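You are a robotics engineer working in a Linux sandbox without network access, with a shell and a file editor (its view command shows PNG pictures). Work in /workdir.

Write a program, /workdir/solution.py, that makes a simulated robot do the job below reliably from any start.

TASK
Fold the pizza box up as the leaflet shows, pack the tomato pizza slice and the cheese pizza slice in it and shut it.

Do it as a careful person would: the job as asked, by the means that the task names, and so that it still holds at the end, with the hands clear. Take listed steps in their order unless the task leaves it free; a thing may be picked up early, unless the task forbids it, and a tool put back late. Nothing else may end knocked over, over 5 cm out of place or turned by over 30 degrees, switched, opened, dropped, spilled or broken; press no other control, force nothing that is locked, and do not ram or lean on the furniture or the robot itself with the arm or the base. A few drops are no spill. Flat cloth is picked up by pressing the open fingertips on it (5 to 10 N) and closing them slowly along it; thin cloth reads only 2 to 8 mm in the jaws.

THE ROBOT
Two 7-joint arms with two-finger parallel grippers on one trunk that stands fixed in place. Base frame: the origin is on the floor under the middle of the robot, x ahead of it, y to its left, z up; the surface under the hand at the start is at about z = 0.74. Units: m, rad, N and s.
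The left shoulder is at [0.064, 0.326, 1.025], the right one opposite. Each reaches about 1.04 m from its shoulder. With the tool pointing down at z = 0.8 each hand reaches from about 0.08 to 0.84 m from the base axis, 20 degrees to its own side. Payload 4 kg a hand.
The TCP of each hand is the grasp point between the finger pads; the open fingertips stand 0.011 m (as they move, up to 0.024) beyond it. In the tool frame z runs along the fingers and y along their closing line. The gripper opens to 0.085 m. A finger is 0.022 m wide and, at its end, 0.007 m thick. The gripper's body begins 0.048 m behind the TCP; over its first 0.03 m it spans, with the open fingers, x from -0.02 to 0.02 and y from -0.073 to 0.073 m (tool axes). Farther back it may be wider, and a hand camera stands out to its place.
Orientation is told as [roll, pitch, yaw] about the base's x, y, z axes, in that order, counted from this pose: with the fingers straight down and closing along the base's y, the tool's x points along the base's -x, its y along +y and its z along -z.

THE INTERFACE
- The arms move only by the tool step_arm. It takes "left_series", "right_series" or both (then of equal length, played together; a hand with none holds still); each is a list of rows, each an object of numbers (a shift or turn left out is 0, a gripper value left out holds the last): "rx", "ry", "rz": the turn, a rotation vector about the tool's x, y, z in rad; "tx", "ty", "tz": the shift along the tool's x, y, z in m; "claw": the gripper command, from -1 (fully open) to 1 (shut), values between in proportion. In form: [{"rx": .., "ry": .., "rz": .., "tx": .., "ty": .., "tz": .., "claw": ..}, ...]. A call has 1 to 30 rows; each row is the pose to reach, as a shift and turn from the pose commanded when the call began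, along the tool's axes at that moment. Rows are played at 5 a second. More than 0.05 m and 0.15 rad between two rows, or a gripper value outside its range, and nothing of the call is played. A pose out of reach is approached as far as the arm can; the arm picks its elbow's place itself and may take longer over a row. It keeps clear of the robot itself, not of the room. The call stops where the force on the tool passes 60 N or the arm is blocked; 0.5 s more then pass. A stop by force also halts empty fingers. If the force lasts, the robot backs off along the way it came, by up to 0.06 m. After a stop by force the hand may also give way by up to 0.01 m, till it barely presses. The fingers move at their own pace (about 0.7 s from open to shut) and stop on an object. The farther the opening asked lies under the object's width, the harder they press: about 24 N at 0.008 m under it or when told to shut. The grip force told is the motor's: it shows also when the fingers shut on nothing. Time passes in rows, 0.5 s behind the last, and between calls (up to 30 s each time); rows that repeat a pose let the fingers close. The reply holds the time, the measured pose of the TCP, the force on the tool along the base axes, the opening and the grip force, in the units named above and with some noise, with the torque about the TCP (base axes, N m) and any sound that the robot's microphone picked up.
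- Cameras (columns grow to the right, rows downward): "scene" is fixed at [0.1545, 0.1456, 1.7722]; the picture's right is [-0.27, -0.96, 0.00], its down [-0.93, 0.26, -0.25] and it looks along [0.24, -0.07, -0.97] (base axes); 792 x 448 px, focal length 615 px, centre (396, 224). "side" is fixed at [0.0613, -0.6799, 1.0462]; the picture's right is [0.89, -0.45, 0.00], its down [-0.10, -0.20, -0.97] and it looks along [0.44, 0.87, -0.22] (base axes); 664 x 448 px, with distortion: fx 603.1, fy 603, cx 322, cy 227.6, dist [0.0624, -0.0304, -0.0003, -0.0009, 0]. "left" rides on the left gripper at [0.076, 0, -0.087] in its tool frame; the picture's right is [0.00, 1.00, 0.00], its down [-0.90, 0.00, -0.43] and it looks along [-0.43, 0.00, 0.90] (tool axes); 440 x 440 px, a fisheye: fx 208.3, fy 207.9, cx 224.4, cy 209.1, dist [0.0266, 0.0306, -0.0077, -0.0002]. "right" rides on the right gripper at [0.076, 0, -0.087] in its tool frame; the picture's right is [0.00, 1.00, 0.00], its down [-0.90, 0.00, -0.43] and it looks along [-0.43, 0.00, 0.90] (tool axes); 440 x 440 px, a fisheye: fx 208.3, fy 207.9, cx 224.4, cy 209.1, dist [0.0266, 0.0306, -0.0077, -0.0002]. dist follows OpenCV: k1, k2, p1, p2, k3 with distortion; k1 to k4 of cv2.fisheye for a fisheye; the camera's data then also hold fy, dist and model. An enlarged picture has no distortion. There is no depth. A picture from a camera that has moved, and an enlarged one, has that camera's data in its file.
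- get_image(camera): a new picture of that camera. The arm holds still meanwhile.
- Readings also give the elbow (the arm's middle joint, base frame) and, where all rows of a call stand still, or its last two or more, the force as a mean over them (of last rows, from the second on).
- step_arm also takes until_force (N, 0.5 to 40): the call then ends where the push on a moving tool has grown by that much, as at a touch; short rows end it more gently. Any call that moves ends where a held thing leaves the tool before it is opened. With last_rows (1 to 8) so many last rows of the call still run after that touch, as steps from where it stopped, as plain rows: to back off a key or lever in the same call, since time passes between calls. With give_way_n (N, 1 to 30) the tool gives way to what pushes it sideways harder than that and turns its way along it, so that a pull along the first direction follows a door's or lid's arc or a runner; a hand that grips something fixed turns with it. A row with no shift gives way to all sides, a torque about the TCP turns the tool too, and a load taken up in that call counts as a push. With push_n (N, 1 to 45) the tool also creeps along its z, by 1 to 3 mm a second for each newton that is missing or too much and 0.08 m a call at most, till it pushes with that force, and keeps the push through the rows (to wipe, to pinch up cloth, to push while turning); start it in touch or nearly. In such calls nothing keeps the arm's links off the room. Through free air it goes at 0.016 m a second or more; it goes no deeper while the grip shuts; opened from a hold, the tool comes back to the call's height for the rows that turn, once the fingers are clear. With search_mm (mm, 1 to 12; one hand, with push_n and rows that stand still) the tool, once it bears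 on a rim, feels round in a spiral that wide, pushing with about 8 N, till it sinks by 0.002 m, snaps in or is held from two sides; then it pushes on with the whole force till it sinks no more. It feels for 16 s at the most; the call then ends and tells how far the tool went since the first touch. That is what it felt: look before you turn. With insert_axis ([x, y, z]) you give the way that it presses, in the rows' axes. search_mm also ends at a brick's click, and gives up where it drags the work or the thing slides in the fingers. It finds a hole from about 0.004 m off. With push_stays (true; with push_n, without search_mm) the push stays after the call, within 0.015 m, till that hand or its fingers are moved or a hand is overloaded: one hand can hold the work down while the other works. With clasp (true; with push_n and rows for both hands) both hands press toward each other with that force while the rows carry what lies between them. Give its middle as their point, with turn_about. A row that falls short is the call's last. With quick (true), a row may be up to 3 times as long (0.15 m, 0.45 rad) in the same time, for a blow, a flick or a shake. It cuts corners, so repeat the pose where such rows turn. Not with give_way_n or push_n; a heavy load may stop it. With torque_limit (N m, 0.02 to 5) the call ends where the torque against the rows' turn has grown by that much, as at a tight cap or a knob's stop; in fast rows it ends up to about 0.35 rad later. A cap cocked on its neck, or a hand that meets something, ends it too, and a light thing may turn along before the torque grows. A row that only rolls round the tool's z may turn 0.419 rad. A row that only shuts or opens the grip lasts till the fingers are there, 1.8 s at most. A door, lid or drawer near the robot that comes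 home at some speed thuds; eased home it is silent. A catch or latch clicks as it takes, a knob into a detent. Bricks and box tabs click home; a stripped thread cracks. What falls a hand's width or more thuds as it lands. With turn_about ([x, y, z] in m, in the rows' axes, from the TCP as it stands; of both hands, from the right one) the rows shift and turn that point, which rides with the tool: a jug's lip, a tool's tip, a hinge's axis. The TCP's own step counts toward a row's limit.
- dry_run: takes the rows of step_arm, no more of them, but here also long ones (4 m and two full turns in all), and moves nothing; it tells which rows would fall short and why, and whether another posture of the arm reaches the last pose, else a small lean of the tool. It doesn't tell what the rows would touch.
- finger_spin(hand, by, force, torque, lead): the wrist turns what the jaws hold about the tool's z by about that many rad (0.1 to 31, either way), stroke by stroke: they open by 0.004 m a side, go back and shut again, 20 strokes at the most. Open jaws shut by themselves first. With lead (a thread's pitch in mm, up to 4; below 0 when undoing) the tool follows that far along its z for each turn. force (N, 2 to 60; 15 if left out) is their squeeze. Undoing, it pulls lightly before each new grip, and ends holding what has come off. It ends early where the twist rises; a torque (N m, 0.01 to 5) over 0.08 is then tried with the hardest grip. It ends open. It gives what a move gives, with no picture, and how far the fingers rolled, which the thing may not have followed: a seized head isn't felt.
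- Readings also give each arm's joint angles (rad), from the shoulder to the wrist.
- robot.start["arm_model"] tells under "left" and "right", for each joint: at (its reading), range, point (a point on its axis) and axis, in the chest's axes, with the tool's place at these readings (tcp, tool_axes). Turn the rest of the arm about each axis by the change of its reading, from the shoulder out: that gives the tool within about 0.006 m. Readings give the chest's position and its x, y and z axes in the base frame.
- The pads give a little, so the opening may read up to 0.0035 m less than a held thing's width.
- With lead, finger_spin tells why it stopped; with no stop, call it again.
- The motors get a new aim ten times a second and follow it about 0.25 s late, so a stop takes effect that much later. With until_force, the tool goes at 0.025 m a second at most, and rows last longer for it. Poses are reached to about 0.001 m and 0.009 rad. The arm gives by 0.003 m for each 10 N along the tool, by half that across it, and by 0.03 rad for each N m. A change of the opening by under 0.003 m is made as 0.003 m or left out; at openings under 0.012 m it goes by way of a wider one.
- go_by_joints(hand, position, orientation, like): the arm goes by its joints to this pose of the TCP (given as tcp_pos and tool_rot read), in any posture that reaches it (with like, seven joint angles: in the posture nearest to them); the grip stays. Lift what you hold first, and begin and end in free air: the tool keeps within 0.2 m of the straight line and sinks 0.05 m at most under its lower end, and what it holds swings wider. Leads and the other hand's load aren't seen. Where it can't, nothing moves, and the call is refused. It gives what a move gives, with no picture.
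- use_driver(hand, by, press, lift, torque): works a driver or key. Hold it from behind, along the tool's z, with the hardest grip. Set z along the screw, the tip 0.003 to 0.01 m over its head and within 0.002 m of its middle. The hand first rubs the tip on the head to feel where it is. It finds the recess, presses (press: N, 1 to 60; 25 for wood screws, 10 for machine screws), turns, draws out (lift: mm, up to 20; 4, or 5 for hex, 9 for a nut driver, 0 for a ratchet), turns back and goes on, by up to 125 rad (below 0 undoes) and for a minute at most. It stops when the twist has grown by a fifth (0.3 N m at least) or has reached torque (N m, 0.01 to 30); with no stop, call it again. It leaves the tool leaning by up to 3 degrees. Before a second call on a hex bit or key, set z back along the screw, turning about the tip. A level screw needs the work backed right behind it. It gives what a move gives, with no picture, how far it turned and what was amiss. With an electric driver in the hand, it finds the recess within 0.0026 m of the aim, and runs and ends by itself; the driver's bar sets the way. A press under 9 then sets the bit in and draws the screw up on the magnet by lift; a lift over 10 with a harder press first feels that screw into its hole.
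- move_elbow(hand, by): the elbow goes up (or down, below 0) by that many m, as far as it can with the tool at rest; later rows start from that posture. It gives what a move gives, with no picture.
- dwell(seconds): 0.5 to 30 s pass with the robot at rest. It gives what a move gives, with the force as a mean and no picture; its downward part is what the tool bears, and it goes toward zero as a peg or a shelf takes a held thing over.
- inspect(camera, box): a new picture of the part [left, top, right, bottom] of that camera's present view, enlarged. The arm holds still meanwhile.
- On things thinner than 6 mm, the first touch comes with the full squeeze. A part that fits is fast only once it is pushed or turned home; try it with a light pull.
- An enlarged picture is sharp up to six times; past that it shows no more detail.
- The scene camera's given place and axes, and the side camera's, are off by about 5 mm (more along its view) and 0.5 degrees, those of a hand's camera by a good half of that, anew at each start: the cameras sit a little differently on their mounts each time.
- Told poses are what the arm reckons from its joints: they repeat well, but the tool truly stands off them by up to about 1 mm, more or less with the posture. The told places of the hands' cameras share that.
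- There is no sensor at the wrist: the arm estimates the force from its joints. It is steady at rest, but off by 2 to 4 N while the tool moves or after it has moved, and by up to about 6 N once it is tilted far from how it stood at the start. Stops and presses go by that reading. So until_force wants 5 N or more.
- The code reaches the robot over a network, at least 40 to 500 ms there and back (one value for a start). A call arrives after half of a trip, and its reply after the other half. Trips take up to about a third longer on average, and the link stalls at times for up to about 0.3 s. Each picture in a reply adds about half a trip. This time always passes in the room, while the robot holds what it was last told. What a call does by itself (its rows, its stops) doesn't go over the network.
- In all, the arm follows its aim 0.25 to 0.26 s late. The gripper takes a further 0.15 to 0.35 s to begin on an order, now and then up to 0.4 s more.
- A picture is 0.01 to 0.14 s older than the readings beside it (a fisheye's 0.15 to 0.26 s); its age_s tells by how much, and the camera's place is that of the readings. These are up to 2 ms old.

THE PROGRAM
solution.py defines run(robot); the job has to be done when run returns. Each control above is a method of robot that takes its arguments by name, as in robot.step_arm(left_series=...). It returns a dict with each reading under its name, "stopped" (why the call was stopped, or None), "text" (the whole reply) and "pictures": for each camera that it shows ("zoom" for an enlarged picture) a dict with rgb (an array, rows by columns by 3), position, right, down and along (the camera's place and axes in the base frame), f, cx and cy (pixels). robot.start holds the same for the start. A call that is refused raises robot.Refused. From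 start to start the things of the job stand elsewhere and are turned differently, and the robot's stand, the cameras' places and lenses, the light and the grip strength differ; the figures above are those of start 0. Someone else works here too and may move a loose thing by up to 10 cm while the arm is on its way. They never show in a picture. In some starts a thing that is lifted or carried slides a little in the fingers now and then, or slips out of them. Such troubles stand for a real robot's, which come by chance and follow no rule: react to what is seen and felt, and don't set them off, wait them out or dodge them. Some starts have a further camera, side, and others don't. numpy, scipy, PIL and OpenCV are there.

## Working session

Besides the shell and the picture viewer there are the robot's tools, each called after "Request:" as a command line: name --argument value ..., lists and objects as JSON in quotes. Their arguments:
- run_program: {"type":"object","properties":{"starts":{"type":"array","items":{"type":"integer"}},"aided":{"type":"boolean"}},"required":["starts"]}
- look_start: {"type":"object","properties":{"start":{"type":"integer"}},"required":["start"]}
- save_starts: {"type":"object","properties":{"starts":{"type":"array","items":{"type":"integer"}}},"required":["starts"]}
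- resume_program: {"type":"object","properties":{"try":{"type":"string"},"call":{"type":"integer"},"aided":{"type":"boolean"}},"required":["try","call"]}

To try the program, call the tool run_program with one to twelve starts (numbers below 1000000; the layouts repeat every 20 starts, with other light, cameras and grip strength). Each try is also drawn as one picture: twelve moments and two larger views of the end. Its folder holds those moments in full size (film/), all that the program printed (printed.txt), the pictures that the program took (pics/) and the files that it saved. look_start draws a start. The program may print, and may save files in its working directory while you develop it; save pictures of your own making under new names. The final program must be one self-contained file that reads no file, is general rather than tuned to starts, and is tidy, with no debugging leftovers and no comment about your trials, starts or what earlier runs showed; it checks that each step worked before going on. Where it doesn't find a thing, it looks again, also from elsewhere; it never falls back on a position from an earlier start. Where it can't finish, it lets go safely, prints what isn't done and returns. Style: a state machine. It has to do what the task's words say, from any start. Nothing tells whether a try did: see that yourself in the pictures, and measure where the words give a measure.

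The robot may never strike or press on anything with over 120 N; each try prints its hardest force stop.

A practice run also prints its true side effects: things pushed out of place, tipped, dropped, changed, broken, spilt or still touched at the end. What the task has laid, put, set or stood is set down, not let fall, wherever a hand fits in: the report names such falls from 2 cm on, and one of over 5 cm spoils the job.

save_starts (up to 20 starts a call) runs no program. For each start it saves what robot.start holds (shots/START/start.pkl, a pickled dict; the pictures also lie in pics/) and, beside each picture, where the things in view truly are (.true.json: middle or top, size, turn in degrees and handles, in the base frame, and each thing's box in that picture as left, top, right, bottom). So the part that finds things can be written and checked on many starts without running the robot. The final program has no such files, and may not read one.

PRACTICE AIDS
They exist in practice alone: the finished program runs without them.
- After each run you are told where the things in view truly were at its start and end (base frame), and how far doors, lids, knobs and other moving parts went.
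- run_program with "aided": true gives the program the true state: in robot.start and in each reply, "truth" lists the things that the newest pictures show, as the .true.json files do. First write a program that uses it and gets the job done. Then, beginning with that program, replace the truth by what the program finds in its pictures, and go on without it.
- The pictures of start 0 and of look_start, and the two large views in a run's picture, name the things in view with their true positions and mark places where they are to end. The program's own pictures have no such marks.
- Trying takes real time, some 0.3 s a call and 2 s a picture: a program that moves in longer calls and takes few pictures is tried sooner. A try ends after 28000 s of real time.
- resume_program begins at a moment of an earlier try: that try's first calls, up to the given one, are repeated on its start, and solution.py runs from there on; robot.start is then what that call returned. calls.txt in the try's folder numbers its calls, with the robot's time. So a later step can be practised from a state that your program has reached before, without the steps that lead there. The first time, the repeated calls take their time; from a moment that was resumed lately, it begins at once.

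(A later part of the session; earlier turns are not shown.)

View /workdir/w/a.png

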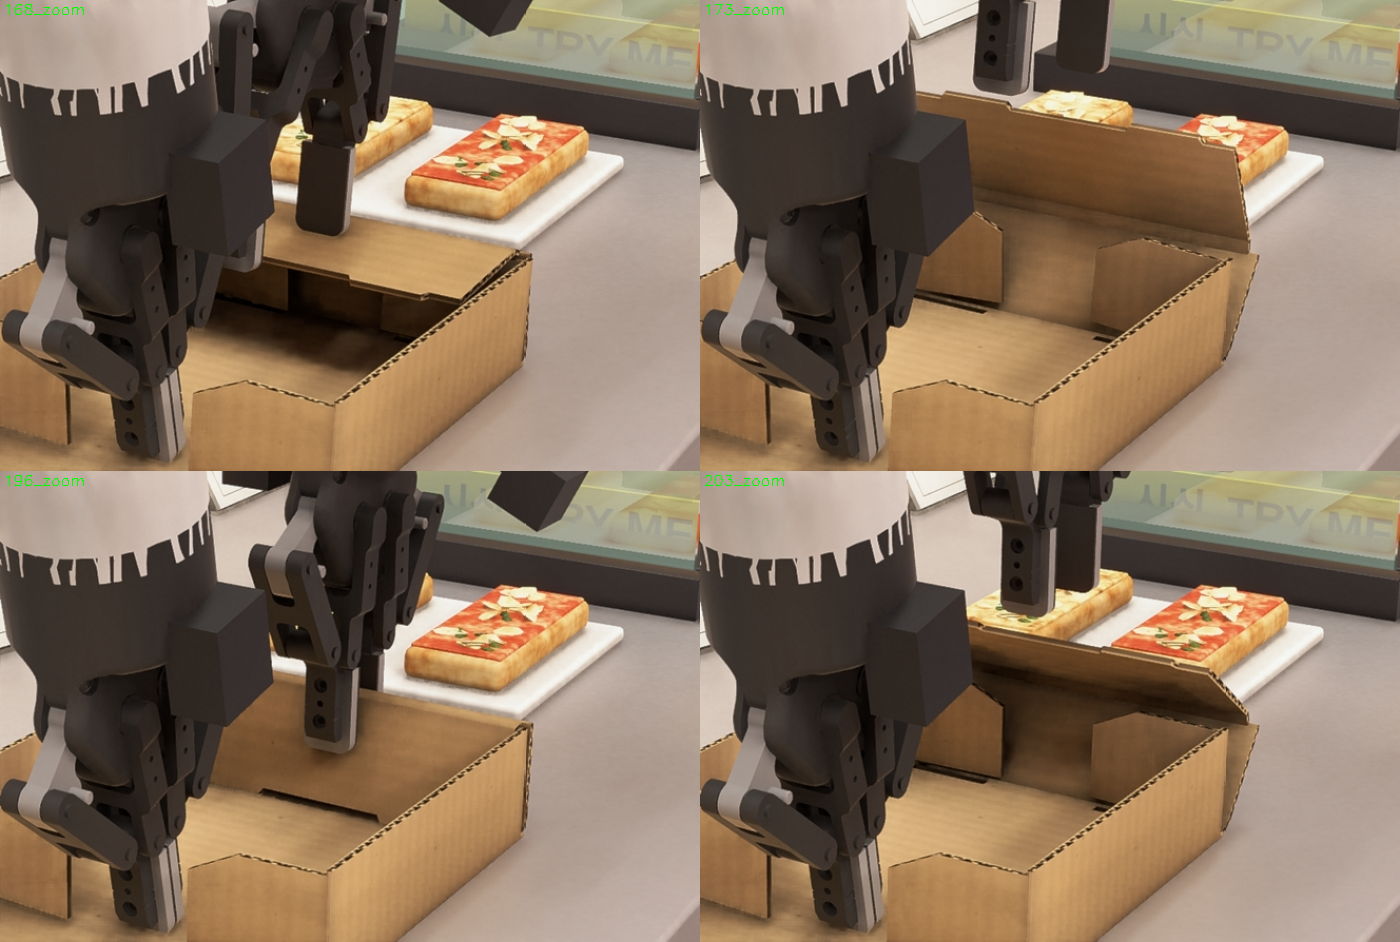

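```bash
cd /workdir && cat runs/024_start1/calls.txt | tail -62 | tr '\n' ';'
```

```text
112 242.1 s step_arm;113 244.3 s step_arm;114 247.5 s step_arm;115 247.6 s get_image;116 248.5 s step_arm;117 248.7 s get_image;118 251.3 s step_arm;119 255.2 s step_arm;120 255.3 s get_image;121 259.2 s step_arm;122 259.3 s get_image;123 261.6 s step_arm;124 261.7 s get_image;125 265.2 s step_arm;126 265.3 s get_image;127 267.0 s step_arm;128 267.1 s get_image;129 269.0 s step_arm;130 269.1 s get_image;131 270.4 s step_arm;132 270.5 s get_image;133 271.8 s step_arm;134 271.9 s get_image;135 273.2 s step_arm;136 273.3 s get_image;137 274.6 s step_arm;138 274.7 s get_image;139 274.9 s inspect;140 285.6 s dwell;141 288.1 s step_arm;142 288.2 s get_image;143 288.4 s inspect;144 290.5 s step_arm;145 293.1 s step_arm;146 293.2 s get_image;147 296.5 s step_arm;148 296.6 s get_image;149 298.7 s step_arm;150 298.8 s get_image;151 300.7 s step_arm;152 300.8 s get_image;153 302.5 s step_arm;154 302.6 s get_image;155 304.1 s step_arm;156 304.2 s get_image;157 306.6 s step_arm;158 307.8 s step_arm;159 308.6 s step_arm;160 308.7 s get_image;161 310.2 s step_arm;162 310.3 s get_image;163 312.3 s step_arm;164 312.4 s get_image;165 312.6 s inspect;166 314.3 s step_arm;167 314.4 s get_image;168 316.1 s step_arm;169 317.9 s step_arm;170 318.0 s get_image;171 318.2 s inspect;172 319.4 s step_arm;173 319.6 s get_image;
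```

```bash
cd /workdir && ls && cat w/lib.py && cat w/st.py && cat w/e6.py && cat w/e7.py && cat mk.sh lp.sh
```

```text
__pycache__
lp.sh
mk.sh
pics
runs
shots
solution.py
start0
w
import numpy as np
import cv2, re
from scipy.spatial.transform import Rotation as Rot
np.set_printoptions(precision=4, suppress=True, linewidth=200)
DOWN = np.diag([-1.0, 1.0, -1.0])
D = np.radians

def rx(a): return Rot.from_euler('x', a, degrees=True).as_matrix()
def ry(a): return Rot.from_euler('y', a, degrees=True).as_matrix()
def rz(a): return Rot.from_euler('z', a, degrees=True).as_matrix()
def rv(R): return Rot.from_matrix(R).as_rotvec()
def rm(v): return Rot.from_rotvec(v).as_matrix()

class Kin:
    def __init__(s, model, chest, axes):
        A = np.array(axes).T
        s.at = np.array(model['at']); s.lim = np.array(model['range'])
        s.pt = np.array(model['point']) @ A.T + chest
        s.ax = np.array(model['axis']) @ A.T
        s.ax /= np.linalg.norm(s.ax, axis=1)[:, None]
        s.p0 = A @ model['tcp'] + chest
        s.R0 = Rot.from_matrix(A @ np.array(model['tool_axes']).T).as_matrix()
    def fk(s, q):
        R = np.eye(3); t = np.zeros(3); pts = []; axs = []
        for i in range(7):
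            pts.append(R @ s.pt[i] + t); axs.append(R @ s.ax[i])
            r = cv2.Rodrigues(s.ax[i] * (q[i] - s.at[i]))[0]
            t = R @ (s.pt[i] - r @ s.pt[i]) + t; R = R @ r
        return R @ s.p0 + t, R @ s.R0, np.array(pts), np.array(axs)
    def ik(s, p, R, q, n=60, margin=0.05):
        q = np.array(q, float)
        for _ in range(n):
            pp, RR, pts, axs = s.fk(q)
            e = np.r_[p - pp, 0.3 * cv2.Rodrigues(R @ RR.T)[0].ravel()]
            if np.linalg.norm(e) < 1e-4: break
            J = np.vstack([np.cross(axs, pp - pts).T, 0.3 * axs.T])
            dq = J.T @ np.linalg.solve(J @ J.T + 1e-4 * np.eye(6), e)
            q = np.clip(q + dq * min(1, 0.4 / np.abs(dq).max()), s.lim[:, 0] + margin, s.lim[:, 1] - margin)
        return q, np.linalg.norm(e)

class Hand:
    def __init__(s, bot, name):
        s.bot, s.name = bot, name
        s.claw = 1 - 2 * min(1, bot.r[name + '_opening'] / 0.085)
        s.sync()
    def sync(s): s.p, s.R = s.pos, s.rot
    @property
    def pos(s): return np.array(s.bot.r[s.name + '_tcp_pos'])
    @property
    def rot(s): return Rot.from_euler('xyz', s.bot.r[s.name + '_tool_rot']).as_matrix() @ DOWN
    @property
    def force(s): return np.array(s.bot.r[s.name + '_wrist_force'])
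    @property
    def q(s): return np.array(s.bot.r[s.name + '_joint angles'])
    @property
    def opening(s): return s.bot.r[s.name + '_opening']

def densify(p, R, claw, way, v, w):
    out = []
    for item in way:
        p1, R1 = np.array(item[0], float), item[1]
        c1 = item[2] if len(item) > 2 else claw
        r = rv(R.T @ R1)
        n = max(1, int(np.ceil(max(np.linalg.norm(p1 - p) / v, np.linalg.norm(r) / w) - 1e-9)))
        out += [(p + (p1 - p) * k / n, R @ rm(r * k / n), c1) for k in range(1, n + 1)]
        p, R, claw = p1, R1, c1
    return out

class Bot:
    def __init__(s, robot):
        s.robot = robot; s.r = robot.start
        s.L, s.Rr = Hand(s, 'left'), Hand(s, 'right')
    def take(s, r):
        if 'left_tcp_pos' in r: s.r = r
        extra = {k: v for k, v in r.items() if not k.startswith(('left', 'right', 'chest', 'stopped')) and k not in ('text', 'time', 'stopped', 'pictures', 'truth')}
        if extra: print('   EXTRA', extra)
        return r
    def send(s, rows, **opts):
        args = {}
        for h, x in rows.items():
            ser = []
            for p, R, c in x:
                t = h.R.T @ (p - h.p); r = rv(h.R.T @ R)
                ser.append(dict(zip(('tx', 'ty', 'tz', 'rx', 'ry', 'rz', 'claw'), map(float, (*t, *r, c)))))
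            args[h.name + '_series'] = ser
        stopped = s.take(s.robot.step_arm(**args, **opts))['stopped']
        if stopped:
            for h in (s.L, s.Rr): h.sync()
        else:
            for h, x in rows.items(): h.p, h.R, h.claw = x[-1]
        return stopped
    def play(s, ways, v=0.04, w=0.13, hold=0, **opts):
        rows = {h: densify(h.p, h.R, h.claw, way, v, w) for h, way in ways.items()}
        idle = {h: (h.p, h.R, h.claw) for h in (s.L, s.Rr) if h not in ways}
        n = max(len(x) for x in rows.values()) + hold
        for h in rows: rows[h] += [rows[h][-1]] * (n - len(rows[h]))
        i = 0
        while i < n:
            stopped = s.send({h: x[i:i + 30] for h, x in rows.items()}, **opts)
            if not stopped:
                i += 30; continue
            print('   STOP', stopped)
            for h, aim in idle.items():
                if np.linalg.norm(aim[0] - h.p) > 0.002: s.send({h: densify(h.p, h.R, h.claw, [aim], 0.006, w)})
            if 'left the tool' not in stopped: return stopped
            i = min(n - 1, i + int(re.search(r'row (\d+)', stopped).group(1)) - 1)
            lead = {h: densify(h.p, h.R, h.claw, [x[i]], v, w)[:-1] for h, x in rows.items()}
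            k = max(len(x) for x in lead.values())
            rows = {h: lead[h] + [x[i]] * (k - len(lead[h])) + x[i:] for h, x in rows.items()}
            n, i = n - i + k, 0
        return None
    def go(s, h, *way, **k): return s.play({h: way}, **k)
    def joints(s, h, p, R, like=None):
        a = dict(hand=h.name, position=[float(x) for x in p], orientation=[float(x) for x in Rot.from_matrix(R @ DOWN).as_euler('xyz')])
        if like is not None: a['like'] = [float(x) for x in like]
        r = s.take(s.robot.go_by_joints(**a)); h.p, h.R = np.array(p), R
        return r
    # ---- dev only
    def log(s, tag, *hs):
        print(f'[{s.r["time"]:.0f}s] {tag}', s.r.get('stopped') or '')
        for h in hs:
            print(f'   {h.name[0]} tip', np.round(s.F.tip(h), 1), 'err', np.round((h.pos - h.p) @ s.F.R * 1000, 1), f'{np.linalg.norm(rv(h.R.T@h.rot)):.3f}', 'F', np.round(h.force @ s.F.R, 1), f'op {h.opening*1000:.1f} q', np.round(h.q, 1))
    def truth(s, cams=('scene',), show=True):
        T = {}
        for c in cams:
            r = s.robot.get_image(camera=c)
            for e in r.get('truth', []): T[e['name']] = e
        if show:
            b = T.get('pizza box')
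            print('   TRUTH', (b['centre'], b['yaw'], b['tilt']) if b else None, ' '.join(f"{''.join(x[0] for x in n[10:].split())}={e['now']:.0f}" for n, e in sorted(T.items()) if 'now' in e and n.startswith('pizza box') and abs(e['now']) > 0.5))
        return T
    def zoom(s, cam, P, size):
        c = s.robot.start['pictures'][cam] if cam in s.robot.start.get('pictures', {}) else CAMS[cam]
        d = s.F.w(P) - c['position']; z = d @ c['along']
        u, v = c['f'] * (d @ c['right']) / z + c['cx'], c['f'] * (d @ c['down']) / z + c['cy']
        a = c['f'] * size / 1000 / z / 2; H, W = c['rgb'].shape[:2]
        return s.robot.inspect(camera=cam, box=[int(max(0, u - a)), int(max(0, v - a * H / W)), int(min(W, u + a)), int(min(H, v + a * H / W))])

TIP = 24.0
class Frame:
    """box frame in mm, z = 0 on the table"""
    def __init__(s, x, y, yaw, z=0.74):
        s.o = np.array([x, y, z]); s.R = rz(yaw); s.yaw = yaw
    def w(s, P): return s.o + s.R @ np.array(P, float) / 1000
    def b(s, p): return (np.array(p) - s.o) @ s.R * 1000
    def tip(s, h): return s.b(h.pos + h.rot[:, 2] * TIP / 1000)
    def pose(s, P, R, *claw):
        Rw = s.R @ R
        return (s.w(P) - Rw[:, 2] * TIP / 1000, Rw, *claw)

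def tool(yaw=0, lx=0, ly=0):
    """fingers down; the wrist leans toward +X by lx and toward +Y by ly degrees"""
    n = np.array([np.tan(D(lx)), np.tan(D(ly)), 1]); n /= np.linalg.norm(n)
    a = np.cross([0, 0, 1], n); k = np.linalg.norm(a)
    return (rm(a / k * np.arcsin(k)) if k > 1e-9 else np.eye(3)) @ rz(yaw) @ DOWN

def claw(w): return float(np.clip(1 - 2 * w / 85.0, -1, 1))
def reach(w):
    """how far the fingertips stand beyond the TCP at this opening (mm)"""
    return float(np.interp(w, [0, 10, 20, 30, 40, 50, 60, 70, 85], [23.8, 24.3, 24.3, 23.7, 22.5, 20.9, 18.7, 16.0, 10.9]))

Z = np.array([0, 0, 1.0]); X = np.array([1.0, 0, 0]); Y = np.array([0, 1.0, 0])
def cs(a): return np.cos(D(a))
def sn(a): return np.sin(D(a))
def ori(cam, lx=0, ly=0): return tool(cam - 180, lx, ly)
def edge_pose(F, P, R, w, u):
    """inner tip edge of the finger on side u at P"""
    y = R[:, 1] * np.sign(R[:, 1] @ u)
    return F.pose(np.array(P, float) - y * w / 2 + R[:, 2] * (24 - reach(w)), R, claw(w))
def start_frame(robot):
    T = {e['name']: e for e in robot.start['truth']}
    c = np.array(T['pizza box']['centre']); yaw = T['pizza box']['yaw']
    return Frame(c[0], c[1], yaw)
def flip(b):
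    L, R = b.L, b.Rr
    b.play({L: [(L.p + Z * (1.1 - L.p[2]), L.R, 1)], R: [(R.p + Z * (1.1 - R.p[2]), R.R, 1)]})
    b.joints(L, [0.42, 0.36, 1.08], ori(90), [-0.7, 0.6, -1.3, 1.6, -2.5, -1.4, 1.0])
    b.joints(R, [0.42, -0.2, 1.08], ori(-90), [-0.3, 0.6, -1.2, 1.5, -2.5, -1.4, 0.6])
def tip_pose(F, P, R, w):
    """the middle between the two fingertips at P"""
    return F.pose(np.array(P, float) + R[:, 2] * (24 - reach(w)), R, claw(w))
def reframe(b, cams=('side',)):
    T = b.truth(cams)
    if 'pizza box' not in T: T = b.truth(('scene', 'left', 'right'))
    c = np.array(T['pizza box']['centre']); b.F = Frame(c[0], c[1], T['pizza box']['yaw'])
    return b.F
def hold(b, h, P, R, depth=16, w=0):
    F = b.F
    b.go(h, tip_pose(F, [P[0], P[1], 70], R, w), tip_pose(F, [P[0], P[1], 12], R, w))
    b.go(h, tip_pose(F, [P[0], P[1], 3 - depth], R, w), v=0.005)
    b.log('hold', h)
def unhold(b, h, z=80):
    b.go(h, (h.p + Z * 0.02, h.R), (np.r_[h.p[:2], 0.74 + (z + 24) / 1000], h.R))

def fold_side(b, h, cam, sg, y1, y2, top, dwell=0):
    F = b.F; u = X * sg; R = ori(cam, 6 * sg); w = 50
    P = lambda d, z, y: edge_pose(F, [sg * (81.5 + d), y, z], R, w, u)
    b.go(h, P(54, 70, y1))
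    for k in range(3):
        b.go(h, P(54, 8, y1)); b.go(h, P(53, -1.8, y1), P(33, -1.8, y1), v=.004)
        b.go(h, *[P(34 * cs(t), 45 * sn(t) - 2, y1) for t in range(4, 37, 4)])
        e = (h.pos - h.p) @ F.R @ u * 1000
        b.log('arc', h)
        b.go(h, P(54, 26, y1))
        if e > 3: break
    b.go(h, P(54, 12, y2)); b.go(h, P(53, 1.5, y2), P(40, 1.5, y2), v=.005)
    arc = lambda t: P((40 - min(t, 90) / 30) * cs(t) + 1.5 * sn(t), 1.5 + (40 - min(t, 90) / 30) * sn(t) + 1.5 * (t > 120), y2)
    b.go(h, *[arc(t) for t in np.linspace(6, top, 28)], hold=2); b.log('pressed', h)
    if dwell: b.take(b.robot.dwell(seconds=dwell))
    b.truth(('side',))
    b.go(h, *[arc(t) for t in np.linspace(top, 85, 6)[1:]], P(8, 70, y2)); b.truth(('side',))

def fold_ear(b, h, cam, sx, sy, shut=28, dwell=8, z=8):
    F = b.F; w = 45; u = X * sx
    R0, R1 = ori(cam), ori(cam, 4 * sx)
    O = lambda a, c, zz=z, w=w: edge_pose(F, [sx * (81.5 - a), sy * (83.2 + c + 11), zz], R1, w, u)
    P = lambda a, c, w, zz=15: edge_pose(F, [sx * (81.5 - a), sy * (83.2 + c + 11), zz], R0, w, u)
    b.go(h, O(-32, 25, 70, 55), hold=1)
    b.go(h, O(-32, 25, z, 55), v=.02)
    b.go(h, O(-10, 25, z, 45), O(25, 25), O(38, 15), O(42, -2), v=.008, hold=1); b.log('swept', h); b.truth(('side',))
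    b.go(h, O(42, 38), O(42, 38, 68), P(-10, 45, w, 68), P(-10, 45, w), v=.02)
    b.go(h, P(-10, -8, w), P(-1, -9, 40), v=.01); b.go(h, P(-1, -36, 40), v=.008); b.log('in', h); b.truth(('side',))
    b.go(h, *[P(-1, -36, w) for w in np.linspace(40, shut, 4)], hold=4); b.log('pinched', h)
    if dwell: b.take(b.robot.dwell(seconds=dwell))
    b.truth(('side',))
    b.go(h, P(-1, -36, 40), hold=2)
    b.go(h, P(-1, -9, 40), P(-6, 12, 44), P(-6, 12, 44, 75), v=.012); b.truth(('side',))

def raise_front(b, h, cam, x=0):
    F = b.F; u = -Y; R = ori(cam, 0, -6); w = 50
    Q = lambda d, z, w=w: edge_pose(F, [x, -86.5 - d, z], R, w, u)
    P = lambda d, z, w=w: Q(51.5 + d, z, w)
    b.go(h, P(54, 75))
    for k in range(3):
        b.go(h, P(54, 8)); b.go(h, P(53, -1.8), P(35, -1.8), v=.004)
        b.go(h, *[P(35 * cs(t), 45 * sn(t) - 2) for t in range(4, 37, 4)], Q(77, 28), Q(74, 31), hold=2)
        e = (h.pos - h.p) @ F.R @ u * 1000
        b.log('arc', h); b.truth(('side',))
        b.go(h, Q(106, 31)); b.truth(('side',))
        if e > 3: break
    b.go(h, Q(106, 12), Q(105, 1), Q(93, 1), v=.005)
    b.go(h, *[Q(90 * cs(t), 90 * sn(t) - 12) for t in np.linspace(12, 58, 16)]); b.log(f'raise', h); b.truth(('side',))
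    b.go(h, *[Q(79 * cs(t), 79 * sn(t) + 1.5) for t in np.linspace(58, 104, 16)]); b.log(f'raise', h); b.truth(('side',))
    b.go(h, Q(20, 80, 65), Q(64, 72, 65), Q(64, 60, 65), v=.012); b.truth(('side',))
    for d, z in ((24, 62), (10, 65), (-7, 66), (-15, 65), (-22, 62), (-27, 55), (-28, 47)):
        b.go(h, Q(d, z, 65), v=.003); b.log(f'crease {d}', h); b.truth(('side',))
    b.zoom('side', [0, -86, 40], 300)
    b.take(b.robot.dwell(seconds=10))
    b.go(h, Q(-26, 60, 65), Q(-10, 80, 65), Q(20, 110, 65), v=.012); b.truth(('side',)); b.zoom('side', [0, -86, 40], 300)

def roll_front(b, h, cam, x=0):
    F = b.F; R = ori(cam)
    B = lambda d, z, w: edge_pose(F, [x, -86.5 - d, z], R, w, Y)
    b.go(h, B(50, 110, 50), B(50, 70, 50), v=.02)
    for d, z, w in ((20, 70, 50), (-5, 67, 50), (-22, 60, 50), (-28, 50, 45), (-27, 40, 40), (-27, 40, 28), (-22, 30, 23), (-15, 23, 16), (-9, 20, 11)):
        b.go(h, B(d, z, w), v=.004, hold=2); b.log(f'roll {d} {z}', h); b.truth(('side',))
    b.zoom('side', [0, -86, 40], 300)
    r = b.go(h, B(-4, 18, 0), hold=4); b.truth(('side',))
    b.go(h, B(-20, 20, 34), hold=4); b.go(h, B(-20, 90, 34)); b.truth(('side',)); b.zoom('side', [0, -86, 40], 300)
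def run(robot):
    b = Bot(robot); L, R = b.L, b.Rr
    F = b.F = start_frame(robot)
    flip(b)
    b.play({R: [F.pose([-40, -50, 120], ori(-90), 1)], L: [F.pose([130, -20, 120], ori(90), claw(50))]})
    hold(b, R, [-40, -50], ori(-90), 18)
    fold_side(b, L, 90, 1, -50, 60, 165, 12)
    b.go(R, F.pose([-40, -50, 70], ori(-90), 1))
    b.play({R: [F.pose([-120, 0, 80], ori(-90), claw(50))], L: [F.pose([40, 50, 70], ori(90), 1)]})
    F = reframe(b)
    hold(b, L, [40, 50], ori(90), 16)
    fold_side(b, R, -90, -1, 50, -60, 165, 12)
    unhold(b, L); F = reframe(b)
    b.play({R: [F.pose([-100, -110, 80], ori(-90), claw(57))], L: [F.pose([0, 60, 80], ori(90), claw(60))]})
    hold(b, L, [0, 60], ori(90), 10, 60)
    fold_ear(b, R, -90, -1, -1)
    fold_ear(b, R, -90, 1, -1)
    unhold(b, L); F = reframe(b)
    b.play({L: [F.pose([100, 110, 80], ori(90), claw(57))], R: [F.pose([0, -58, 80], ori(-90), claw(60))]})
    hold(b, R, [0, -58], ori(-90), 10, 60)
    fold_ear(b, L, 90, 1, 1)
    fold_ear(b, L, 90, -1, 1)
    unhold(b, R); F = reframe(b)
    b.play({R: [F.pose([0, -150, 100], ori(180), claw(50))], L: [F.pose([0, 68, 80], ori(0, 0, 12), 1)]})
    hold(b, L, [0, 68], ori(0, 0, 12), 17)
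    unhold(b, L); F = reframe(b)
def run(robot):
    b = Bot(robot); L, R = b.L, b.Rr
    F = reframe(b)
    b.go(L, (L.p + Z * 0.08, L.R))
    b.play({L: [F.pose([100, 110, 80], ori(90), claw(57))], R: [F.pose([0, -58, 80], ori(-90), claw(60))]})
    hold(b, R, [0, -58], ori(-90), 10, 60)
    fold_ear(b, L, 90, 1, 1)
    fold_ear(b, L, 90, -1, 1)
    unhold(b, R); F = reframe(b)
    b.play({R: [F.pose([0, -150, 100], ori(180), claw(50))], L: [F.pose([0, 68, 80], ori(0, 0, 12), 1)]})
    F = reframe(b)
    hold(b, L, [0, 68], ori(0, 0, 12), 17)
    raise_front(b, R, 180)
    roll_front(b, R, 180)
    unhold(b, L); F = reframe(b)
#!/bin/bash
cat /workdir/w/lib.py /workdir/w/st.py /workdir/w/$1.py > /workdir/solution.py && python3 -m py_compile /workdir/solution.py
#!/bin/bash
cat $(ls -d /workdir/runs/* | tail -1)/printed.txt | sed 's/ q \[.*//' 
```

```bash
cd /workdir && ./lp.sh | tail -90; sed -n 95,175p runs/024_start1/calls.txt | cut -c1-160; ls runs/024_start1/pics | tail -20
```

```text
   r tip [  0.5 -57.3  -2.6] err [0.5 0.6 9.7] 0.006 F [-1.4 -3.1 19.1] op 60.8
[179s] swept 
   l tip [16.5 92.2  8.2] err [-0.5  0.   0.9] 0.003 F [-1.   1.2 -0.4] op 45.2
   TRUTH ([0.41, 0.179, 0.741], -1.0, 0) lbe=-19 lfe=87 ls=89 rbe=97 rfe=87 rs=91
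[186s] in 
   l tip [62.3 58.  14.4] err [-0.2 -0.2  0.9] 0.003 F [-0.3  1.7 -0.5] op 40.4
   TRUTH ([0.41, 0.179, 0.741], 0.0, 0) lbe=-19 lfe=87 ls=89 rbe=135 rfe=87 rs=92
[188s] pinched 
   l tip [67.8 58.1 15.6] err [-0.9 -0.   0.8] 0.007 F [ 0.2  0.4 -0.1] op 28.0
   TRUTH ([0.41, 0.18, 0.741], 0.0, 0) lbe=-19 lfe=87 ls=89 rbe=146 rfe=87 rs=92
   TRUTH ([0.41, 0.18, 0.741], 0.0, 0) lbe=-19 lfe=87 ls=89 rbe=87 rfe=87 rs=89
[208s] swept 
   l tip [-17.2  92.    8.2] err [-0.3 -0.1  0.9] 0.003 F [-2.5  1.7 -1.2] op 44.8
   TRUTH ([0.41, 0.18, 0.741], 0.0, 0) lbe=99 lfe=87 ls=90 rbe=87 rfe=87 rs=89
[215s] in 
   l tip [-62.9  57.9  14.5] err [-0.4 -0.4  1. ] 0.005 F [-2.9  1.5 -0.3] op 39.2
   TRUTH ([0.411, 0.18, 0.741], 0.0, 0) lbe=136 lfe=87 ls=92 rbe=87 rfe=87 rs=89
[218s] pinched 
   l tip [-69.   58.1  15.1] err [-0.4 -0.2  0.3] 0.005 F [-3.8  1.3  0.3] op 26.8
   TRUTH ([0.411, 0.18, 0.741], 0.0, 0) lbe=148 lfe=87 ls=90 rbe=87 rfe=87 rs=89
   TRUTH ([0.412, 0.18, 0.741], -1.0, 0) lbe=88 lfe=87 ls=88 rbe=87 rfe=87 rs=89
   STOP stopped in row 3 (right hand): the held thing left the tool; the commanded pose is now the measured one
   TRUTH ([0.412, 0.18, 0.741], -1.0, 0) lbe=88 lfe=87 ls=88 rbe=87 rfe=87 rs=89
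   TRUTH ([0.412, 0.18, 0.741], -1.0, 0) lbe=88 lfe=87 ls=88 rbe=87 rfe=87 rs=89
[239s] hold 
   l tip [-0.1 68.2  2.4] err [-0.2  0.4 16.6] 0.005 F [-8.1  6.6 40.7] op 0.0
[248s] arc 
   r tip [   1.1 -144.5   33.8] err [ 1.  -8.5  3.3] 0.028 F [ -0.6 -15.4  10.2] op 52.4
   TRUTH ([0.412, 0.18, 0.741], -1.0, 0) iw=37 lbe=88 lfe=87 ls=88 rbe=87 rfe=87 rs=89 wt=11
   TRUTH ([0.412, 0.18, 0.741], -1.0, 0) fw=1 iw=14 lbe=88 lfe=87 ls=88 rbe=87 rfe=87 rs=89
[255s] raise 
   r tip [   1.2 -111.3   63.9] err [ 1.2 -2.2  0.1] 0.006 F [ 1.5 -3.4  2.4] op 50.8
   TRUTH ([0.413, 0.18, 0.741], -1.0, 0) fw=30 iw=40 lbe=88 lfe=87 ls=88 rbe=87 rfe=87 rs=89 wt=14
[259s] raise 
   r tip [  0.7 -41.2  79.9] err [0.7 1.  2.2] 0.003 F [ 1.8 -1.2  4.3] op 50.4
   TRUTH ([0.413, 0.18, 0.741], -1.0, 0) fw=88 iw=34 lbe=88 lfe=89 ls=87 rbe=87 rfe=89 rs=89 wt=10
   TRUTH ([0.413, 0.18, 0.741], -1.0, 0) fw=42 iw=19 lbe=88 lfe=87 ls=87 rbe=87 rfe=87 rs=89 wt=1
[265s] crease 24 
   r tip [  0.8 -77.7  59.5] err [ 0.7 -0.2  0.7] 0.003 F [-0.3 -0.8  2.1] op 65.6
   TRUTH ([0.413, 0.18, 0.741], -1.0, 0) fw=65 iw=20 lbe=88 lfe=87 ls=87 rbe=87 rfe=88 rs=89 wt=2
[267s] crease 10 
   r tip [  0.9 -64.1  62.1] err [ 0.9 -0.6  0.3] 0.003 F [2.9 0.5 1.4] op 65.6
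   TRUTH ([0.413, 0.18, 0.741], -1.0, 0) fw=77 iw=20 lbe=88 lfe=88 ls=87 rbe=87 rfe=89 rs=89 wt=2
[269s] crease -7 
   r tip [  1.1 -47.9  63.2] err [ 1.  -1.4  0.4] 0.004 F [ 1.5 -1.8  0. ] op 66.0
   TRUTH ([0.413, 0.18, 0.741], -1.0, 0) fw=90 iw=20 lbe=88 lfe=90 ls=87 rbe=87 rfe=90 rs=89 wt=4
[270s] crease -15 
   r tip [  1.1 -41.9  62.4] err [ 1.  -3.3  0.6] 0.008 F [ 0.6 -6.   1.1] op 66.4
   TRUTH ([0.413, 0.18, 0.741], -1.0, 0) fw=91 iw=31 lbe=88 lfe=91 ls=87 rbe=87 rfe=91 rs=89 wt=12
[272s] crease -22 
   r tip [  1.7 -34.8  60.7] err [ 1.6 -3.1  1.9] 0.010 F [ 1.5 -5.   3.5] op 66.4
   TRUTH ([0.413, 0.18, 0.741], -1.0, 0) fw=91 iw=36 lbe=88 lfe=97 ls=87 rbe=87 rfe=97 rs=88 wt=24
[273s] crease -27 
   r tip [  1.8 -28.   55.1] err [ 1.6 -1.4  3.3] 0.008 F [ 1.3 -4.1  5.3] op 66.4
   TRUTH ([0.413, 0.18, 0.741], -1.0, 0) fw=91 iw=36 lbe=88 lfe=97 ls=87 rbe=87 rfe=97 rs=88 wt=45
[275s] crease -28 
   r tip [  1.7 -25.5  48.5] err [1.5 0.  4.7] 0.007 F [-0.6 -2.1  6.8] op 66.0
   TRUTH ([0.413, 0.18, 0.741], -1.0, 0) fw=91 iw=36 lbe=88 lfe=97 ls=87 rbe=87 rfe=97 rs=88 wt=62
   TRUTH ([0.413, 0.18, 0.741], -1.0, 0) fw=52 iw=19 lbe=88 lfe=87 ls=87 rbe=87 rfe=87 rs=88 wt=38
[293s] roll 20 70 
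   r tip [   0.4 -131.4   67.3] err [ 0.3 -0.   0.4] 0.005 F [2.4 0.1 1. ] op 50.4
   TRUTH ([0.413, 0.18, 0.741], -1.0, 0) fw=61 iw=20 lbe=88 lfe=87 ls=87 rbe=87 rfe=87 rs=88 wt=41
[296s] roll -5 67 
   r tip [   0.8 -106.7   63.8] err [ 0.8 -0.3 -0.1] 0.006 F [ 0.8 -0.7  3.2] op 50.4
   TRUTH ([0.413, 0.18, 0.741], -1.0, 0) fw=77 iw=22 lbe=88 lfe=88 ls=87 rbe=87 rfe=88 rs=88 wt=47
[299s] roll -22 60 
   r tip [  0.7 -89.5  56.6] err [ 0.7 -0.1 -0.3] 0.005 F [ 1.4 -1.1  2.5] op 50.4
   TRUTH ([0.413, 0.18, 0.741], -1.0, 0) fw=90 iw=24 lbe=88 lfe=91 ls=87 rbe=87 rfe=90 rs=88 wt=52
[301s] roll -28 50 
   r tip [  0.6 -80.4  48.5] err [0.5 0.4 0.8] 0.008 F [ 1.1 -0.6  3.5] op 46.0
   TRUTH ([0.414, 0.18, 0.741], -1.0, 0) fw=90 iw=29 lbe=88 lfe=92 ls=87 rbe=87 rfe=90 rs=88 wt=64
[302s] roll -27 40 
   r tip [  0.5 -77.9  40.4] err [0.4 1.5 1.9] 0.006 F [0.9 2.  6.6] op 41.2
   TRUTH ([0.414, 0.18, 0.741], -1.0, 0) fw=90 iw=32 lbe=88 lfe=91 ls=88 rbe=87 rfe=90 rs=89 wt=82
[304s] roll -27 40 
   r tip [  0.8 -74.   40.7] err [ 0.7 -0.6  0.9] 0.005 F [ 0.4 -0.5  7.4] op 28.8
   TRUTH ([0.414, 0.18, 0.741], -1.0, 0) fw=91 iw=31 lbe=88 lfe=92 ls=89 rbe=87 rfe=92 rs=89 wt=86
   STOP stopped in row 5 (right hand): the held thing left the tool; the commanded pose is now the measured one
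[309s] roll -22 30 
   r tip [  0.3 -76.6  30.1] err [ 0.2 -0.5 -0. ] 0.003 F [-0.7 -1.1  0. ] op 24.0
   TRUTH ([0.413, 0.179, 0.741], -1.0, 0) fw=90 iw=46 lbe=88 lfe=90 ls=90 rbe=87 rfe=90 rs=90 wt=95
[310s] roll -15 23 
   r tip [  0.7 -79.3  29. ] err [0.5 0.3 5.7] 0.009 F [-1.1 -3.9 10.6] op 17.6
   TRUTH ([0.413, 0.179, 0.741], -1.0, 0) fw=90 iw=60 lbe=88 lfe=90 ls=90 rbe=87 rfe=90 rs=90 wt=97
[312s] roll -9 20 
   r tip [  0.6 -80.5  29.1] err [0.5 2.2 8.8] 0.013 F [-2.6 -1.7 13.6] op 17.2
   TRUTH ([0.414, 0.179, 0.741], -1.0, 0) fw=89 iw=62 lbe=88 lfe=90 ls=90 rbe=87 rfe=90 rs=90 wt=97
   TRUTH ([0.414, 0.179, 0.741], -1.0, 0) fw=89 iw=62 lbe=88 lfe=90 ls=90 rbe=87 rfe=90 rs=90 wt=96
   TRUTH ([0.414, 0.179, 0.741], -1.0, 0) fw=52 iw=34 lbe=88 lfe=87 ls=89 rbe=87 rfe=88 rs=90 wt=56
   TRUTH ([0.413, 0.179, 0.741], -1.0, 0) fw=52 iw=34 lbe=88 lfe=87 ls=89 rbe=87 rfe=88 rs=90 wt=56
95 214.0 s step_arm
96 215.4 s step_arm
97 215.6 s get_image
98 217.8 s step_arm
99 226.4 s dwell
100 226.6 s get_image
101 227.8 s step_arm
102 230.5 s step_arm
103 230.6 s get_image
104 231.8 s step_arm
105 232.6 s step_arm
106 232.7 s get_image
107 236.0 s step_arm
108 236.1 s get_image
109 237.6 s step_arm
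110 239.4 s step_arm
111 240.3 s step_arm
112 242.1 s step_arm
113 244.3 s step_arm
114 247.5 s step_arm
115 247.6 s get_image
116 248.5 s step_arm
117 248.7 s get_image
118 251.3 s step_arm
119 255.2 s step_arm
120 255.3 s get_image
121 259.2 s step_arm
122 259.3 s get_image
123 261.6 s step_arm
124 261.7 s get_image
125 265.2 s step_arm
126 265.3 s get_image
127 267.0 s step_arm
128 267.1 s get_image
129 269.0 s step_arm
130 269.1 s get_image
131 270.4 s step_arm
132 270.5 s get_image
133 271.8 s step_arm
134 271.9 s get_image
135 273.2 s step_arm
136 273.3 s get_image
137 274.6 s step_arm
138 274.7 s get_image
139 274.9 s inspect
140 285.6 s dwell
141 288.1 s step_arm
142 288.2 s get_image
143 288.4 s inspect
144 290.5 s step_arm
145 293.1 s step_arm
146 293.2 s get_image
147 296.5 s step_arm
148 296.6 s get_image
149 298.7 s step_arm
150 298.8 s get_image
151 300.7 s step_arm
152 300.8 s get_image
153 302.5 s step_arm
154 302.6 s get_image
155 304.1 s step_arm
156 304.2 s get_image
157 306.6 s step_arm
158 307.8 s step_arm
159 308.6 s step_arm
160 308.7 s get_image
161 310.2 s step_arm
162 310.3 s get_image
163 312.3 s step_arm
164 312.4 s get_image
165 312.6 s inspect
166 314.3 s step_arm
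167 314.4 s get_image
168 316.1 s step_arm
169 317.9 s step_arm
170 318.0 s get_image
171 318.2 s inspect
172 319.4 s step_arm
173 319.6 s get_image
185_side.json
185_side.png
187_side.json
187_side.png
191_side.json
191_side.png
193_side.json
193_side.png
195_side.json
195_side.png
196_zoom.json
196_zoom.png
198_side.json
198_side.png
202_side.json
202_side.png
203_zoom.json
203_zoom.png
205_side.json
205_side.png
```

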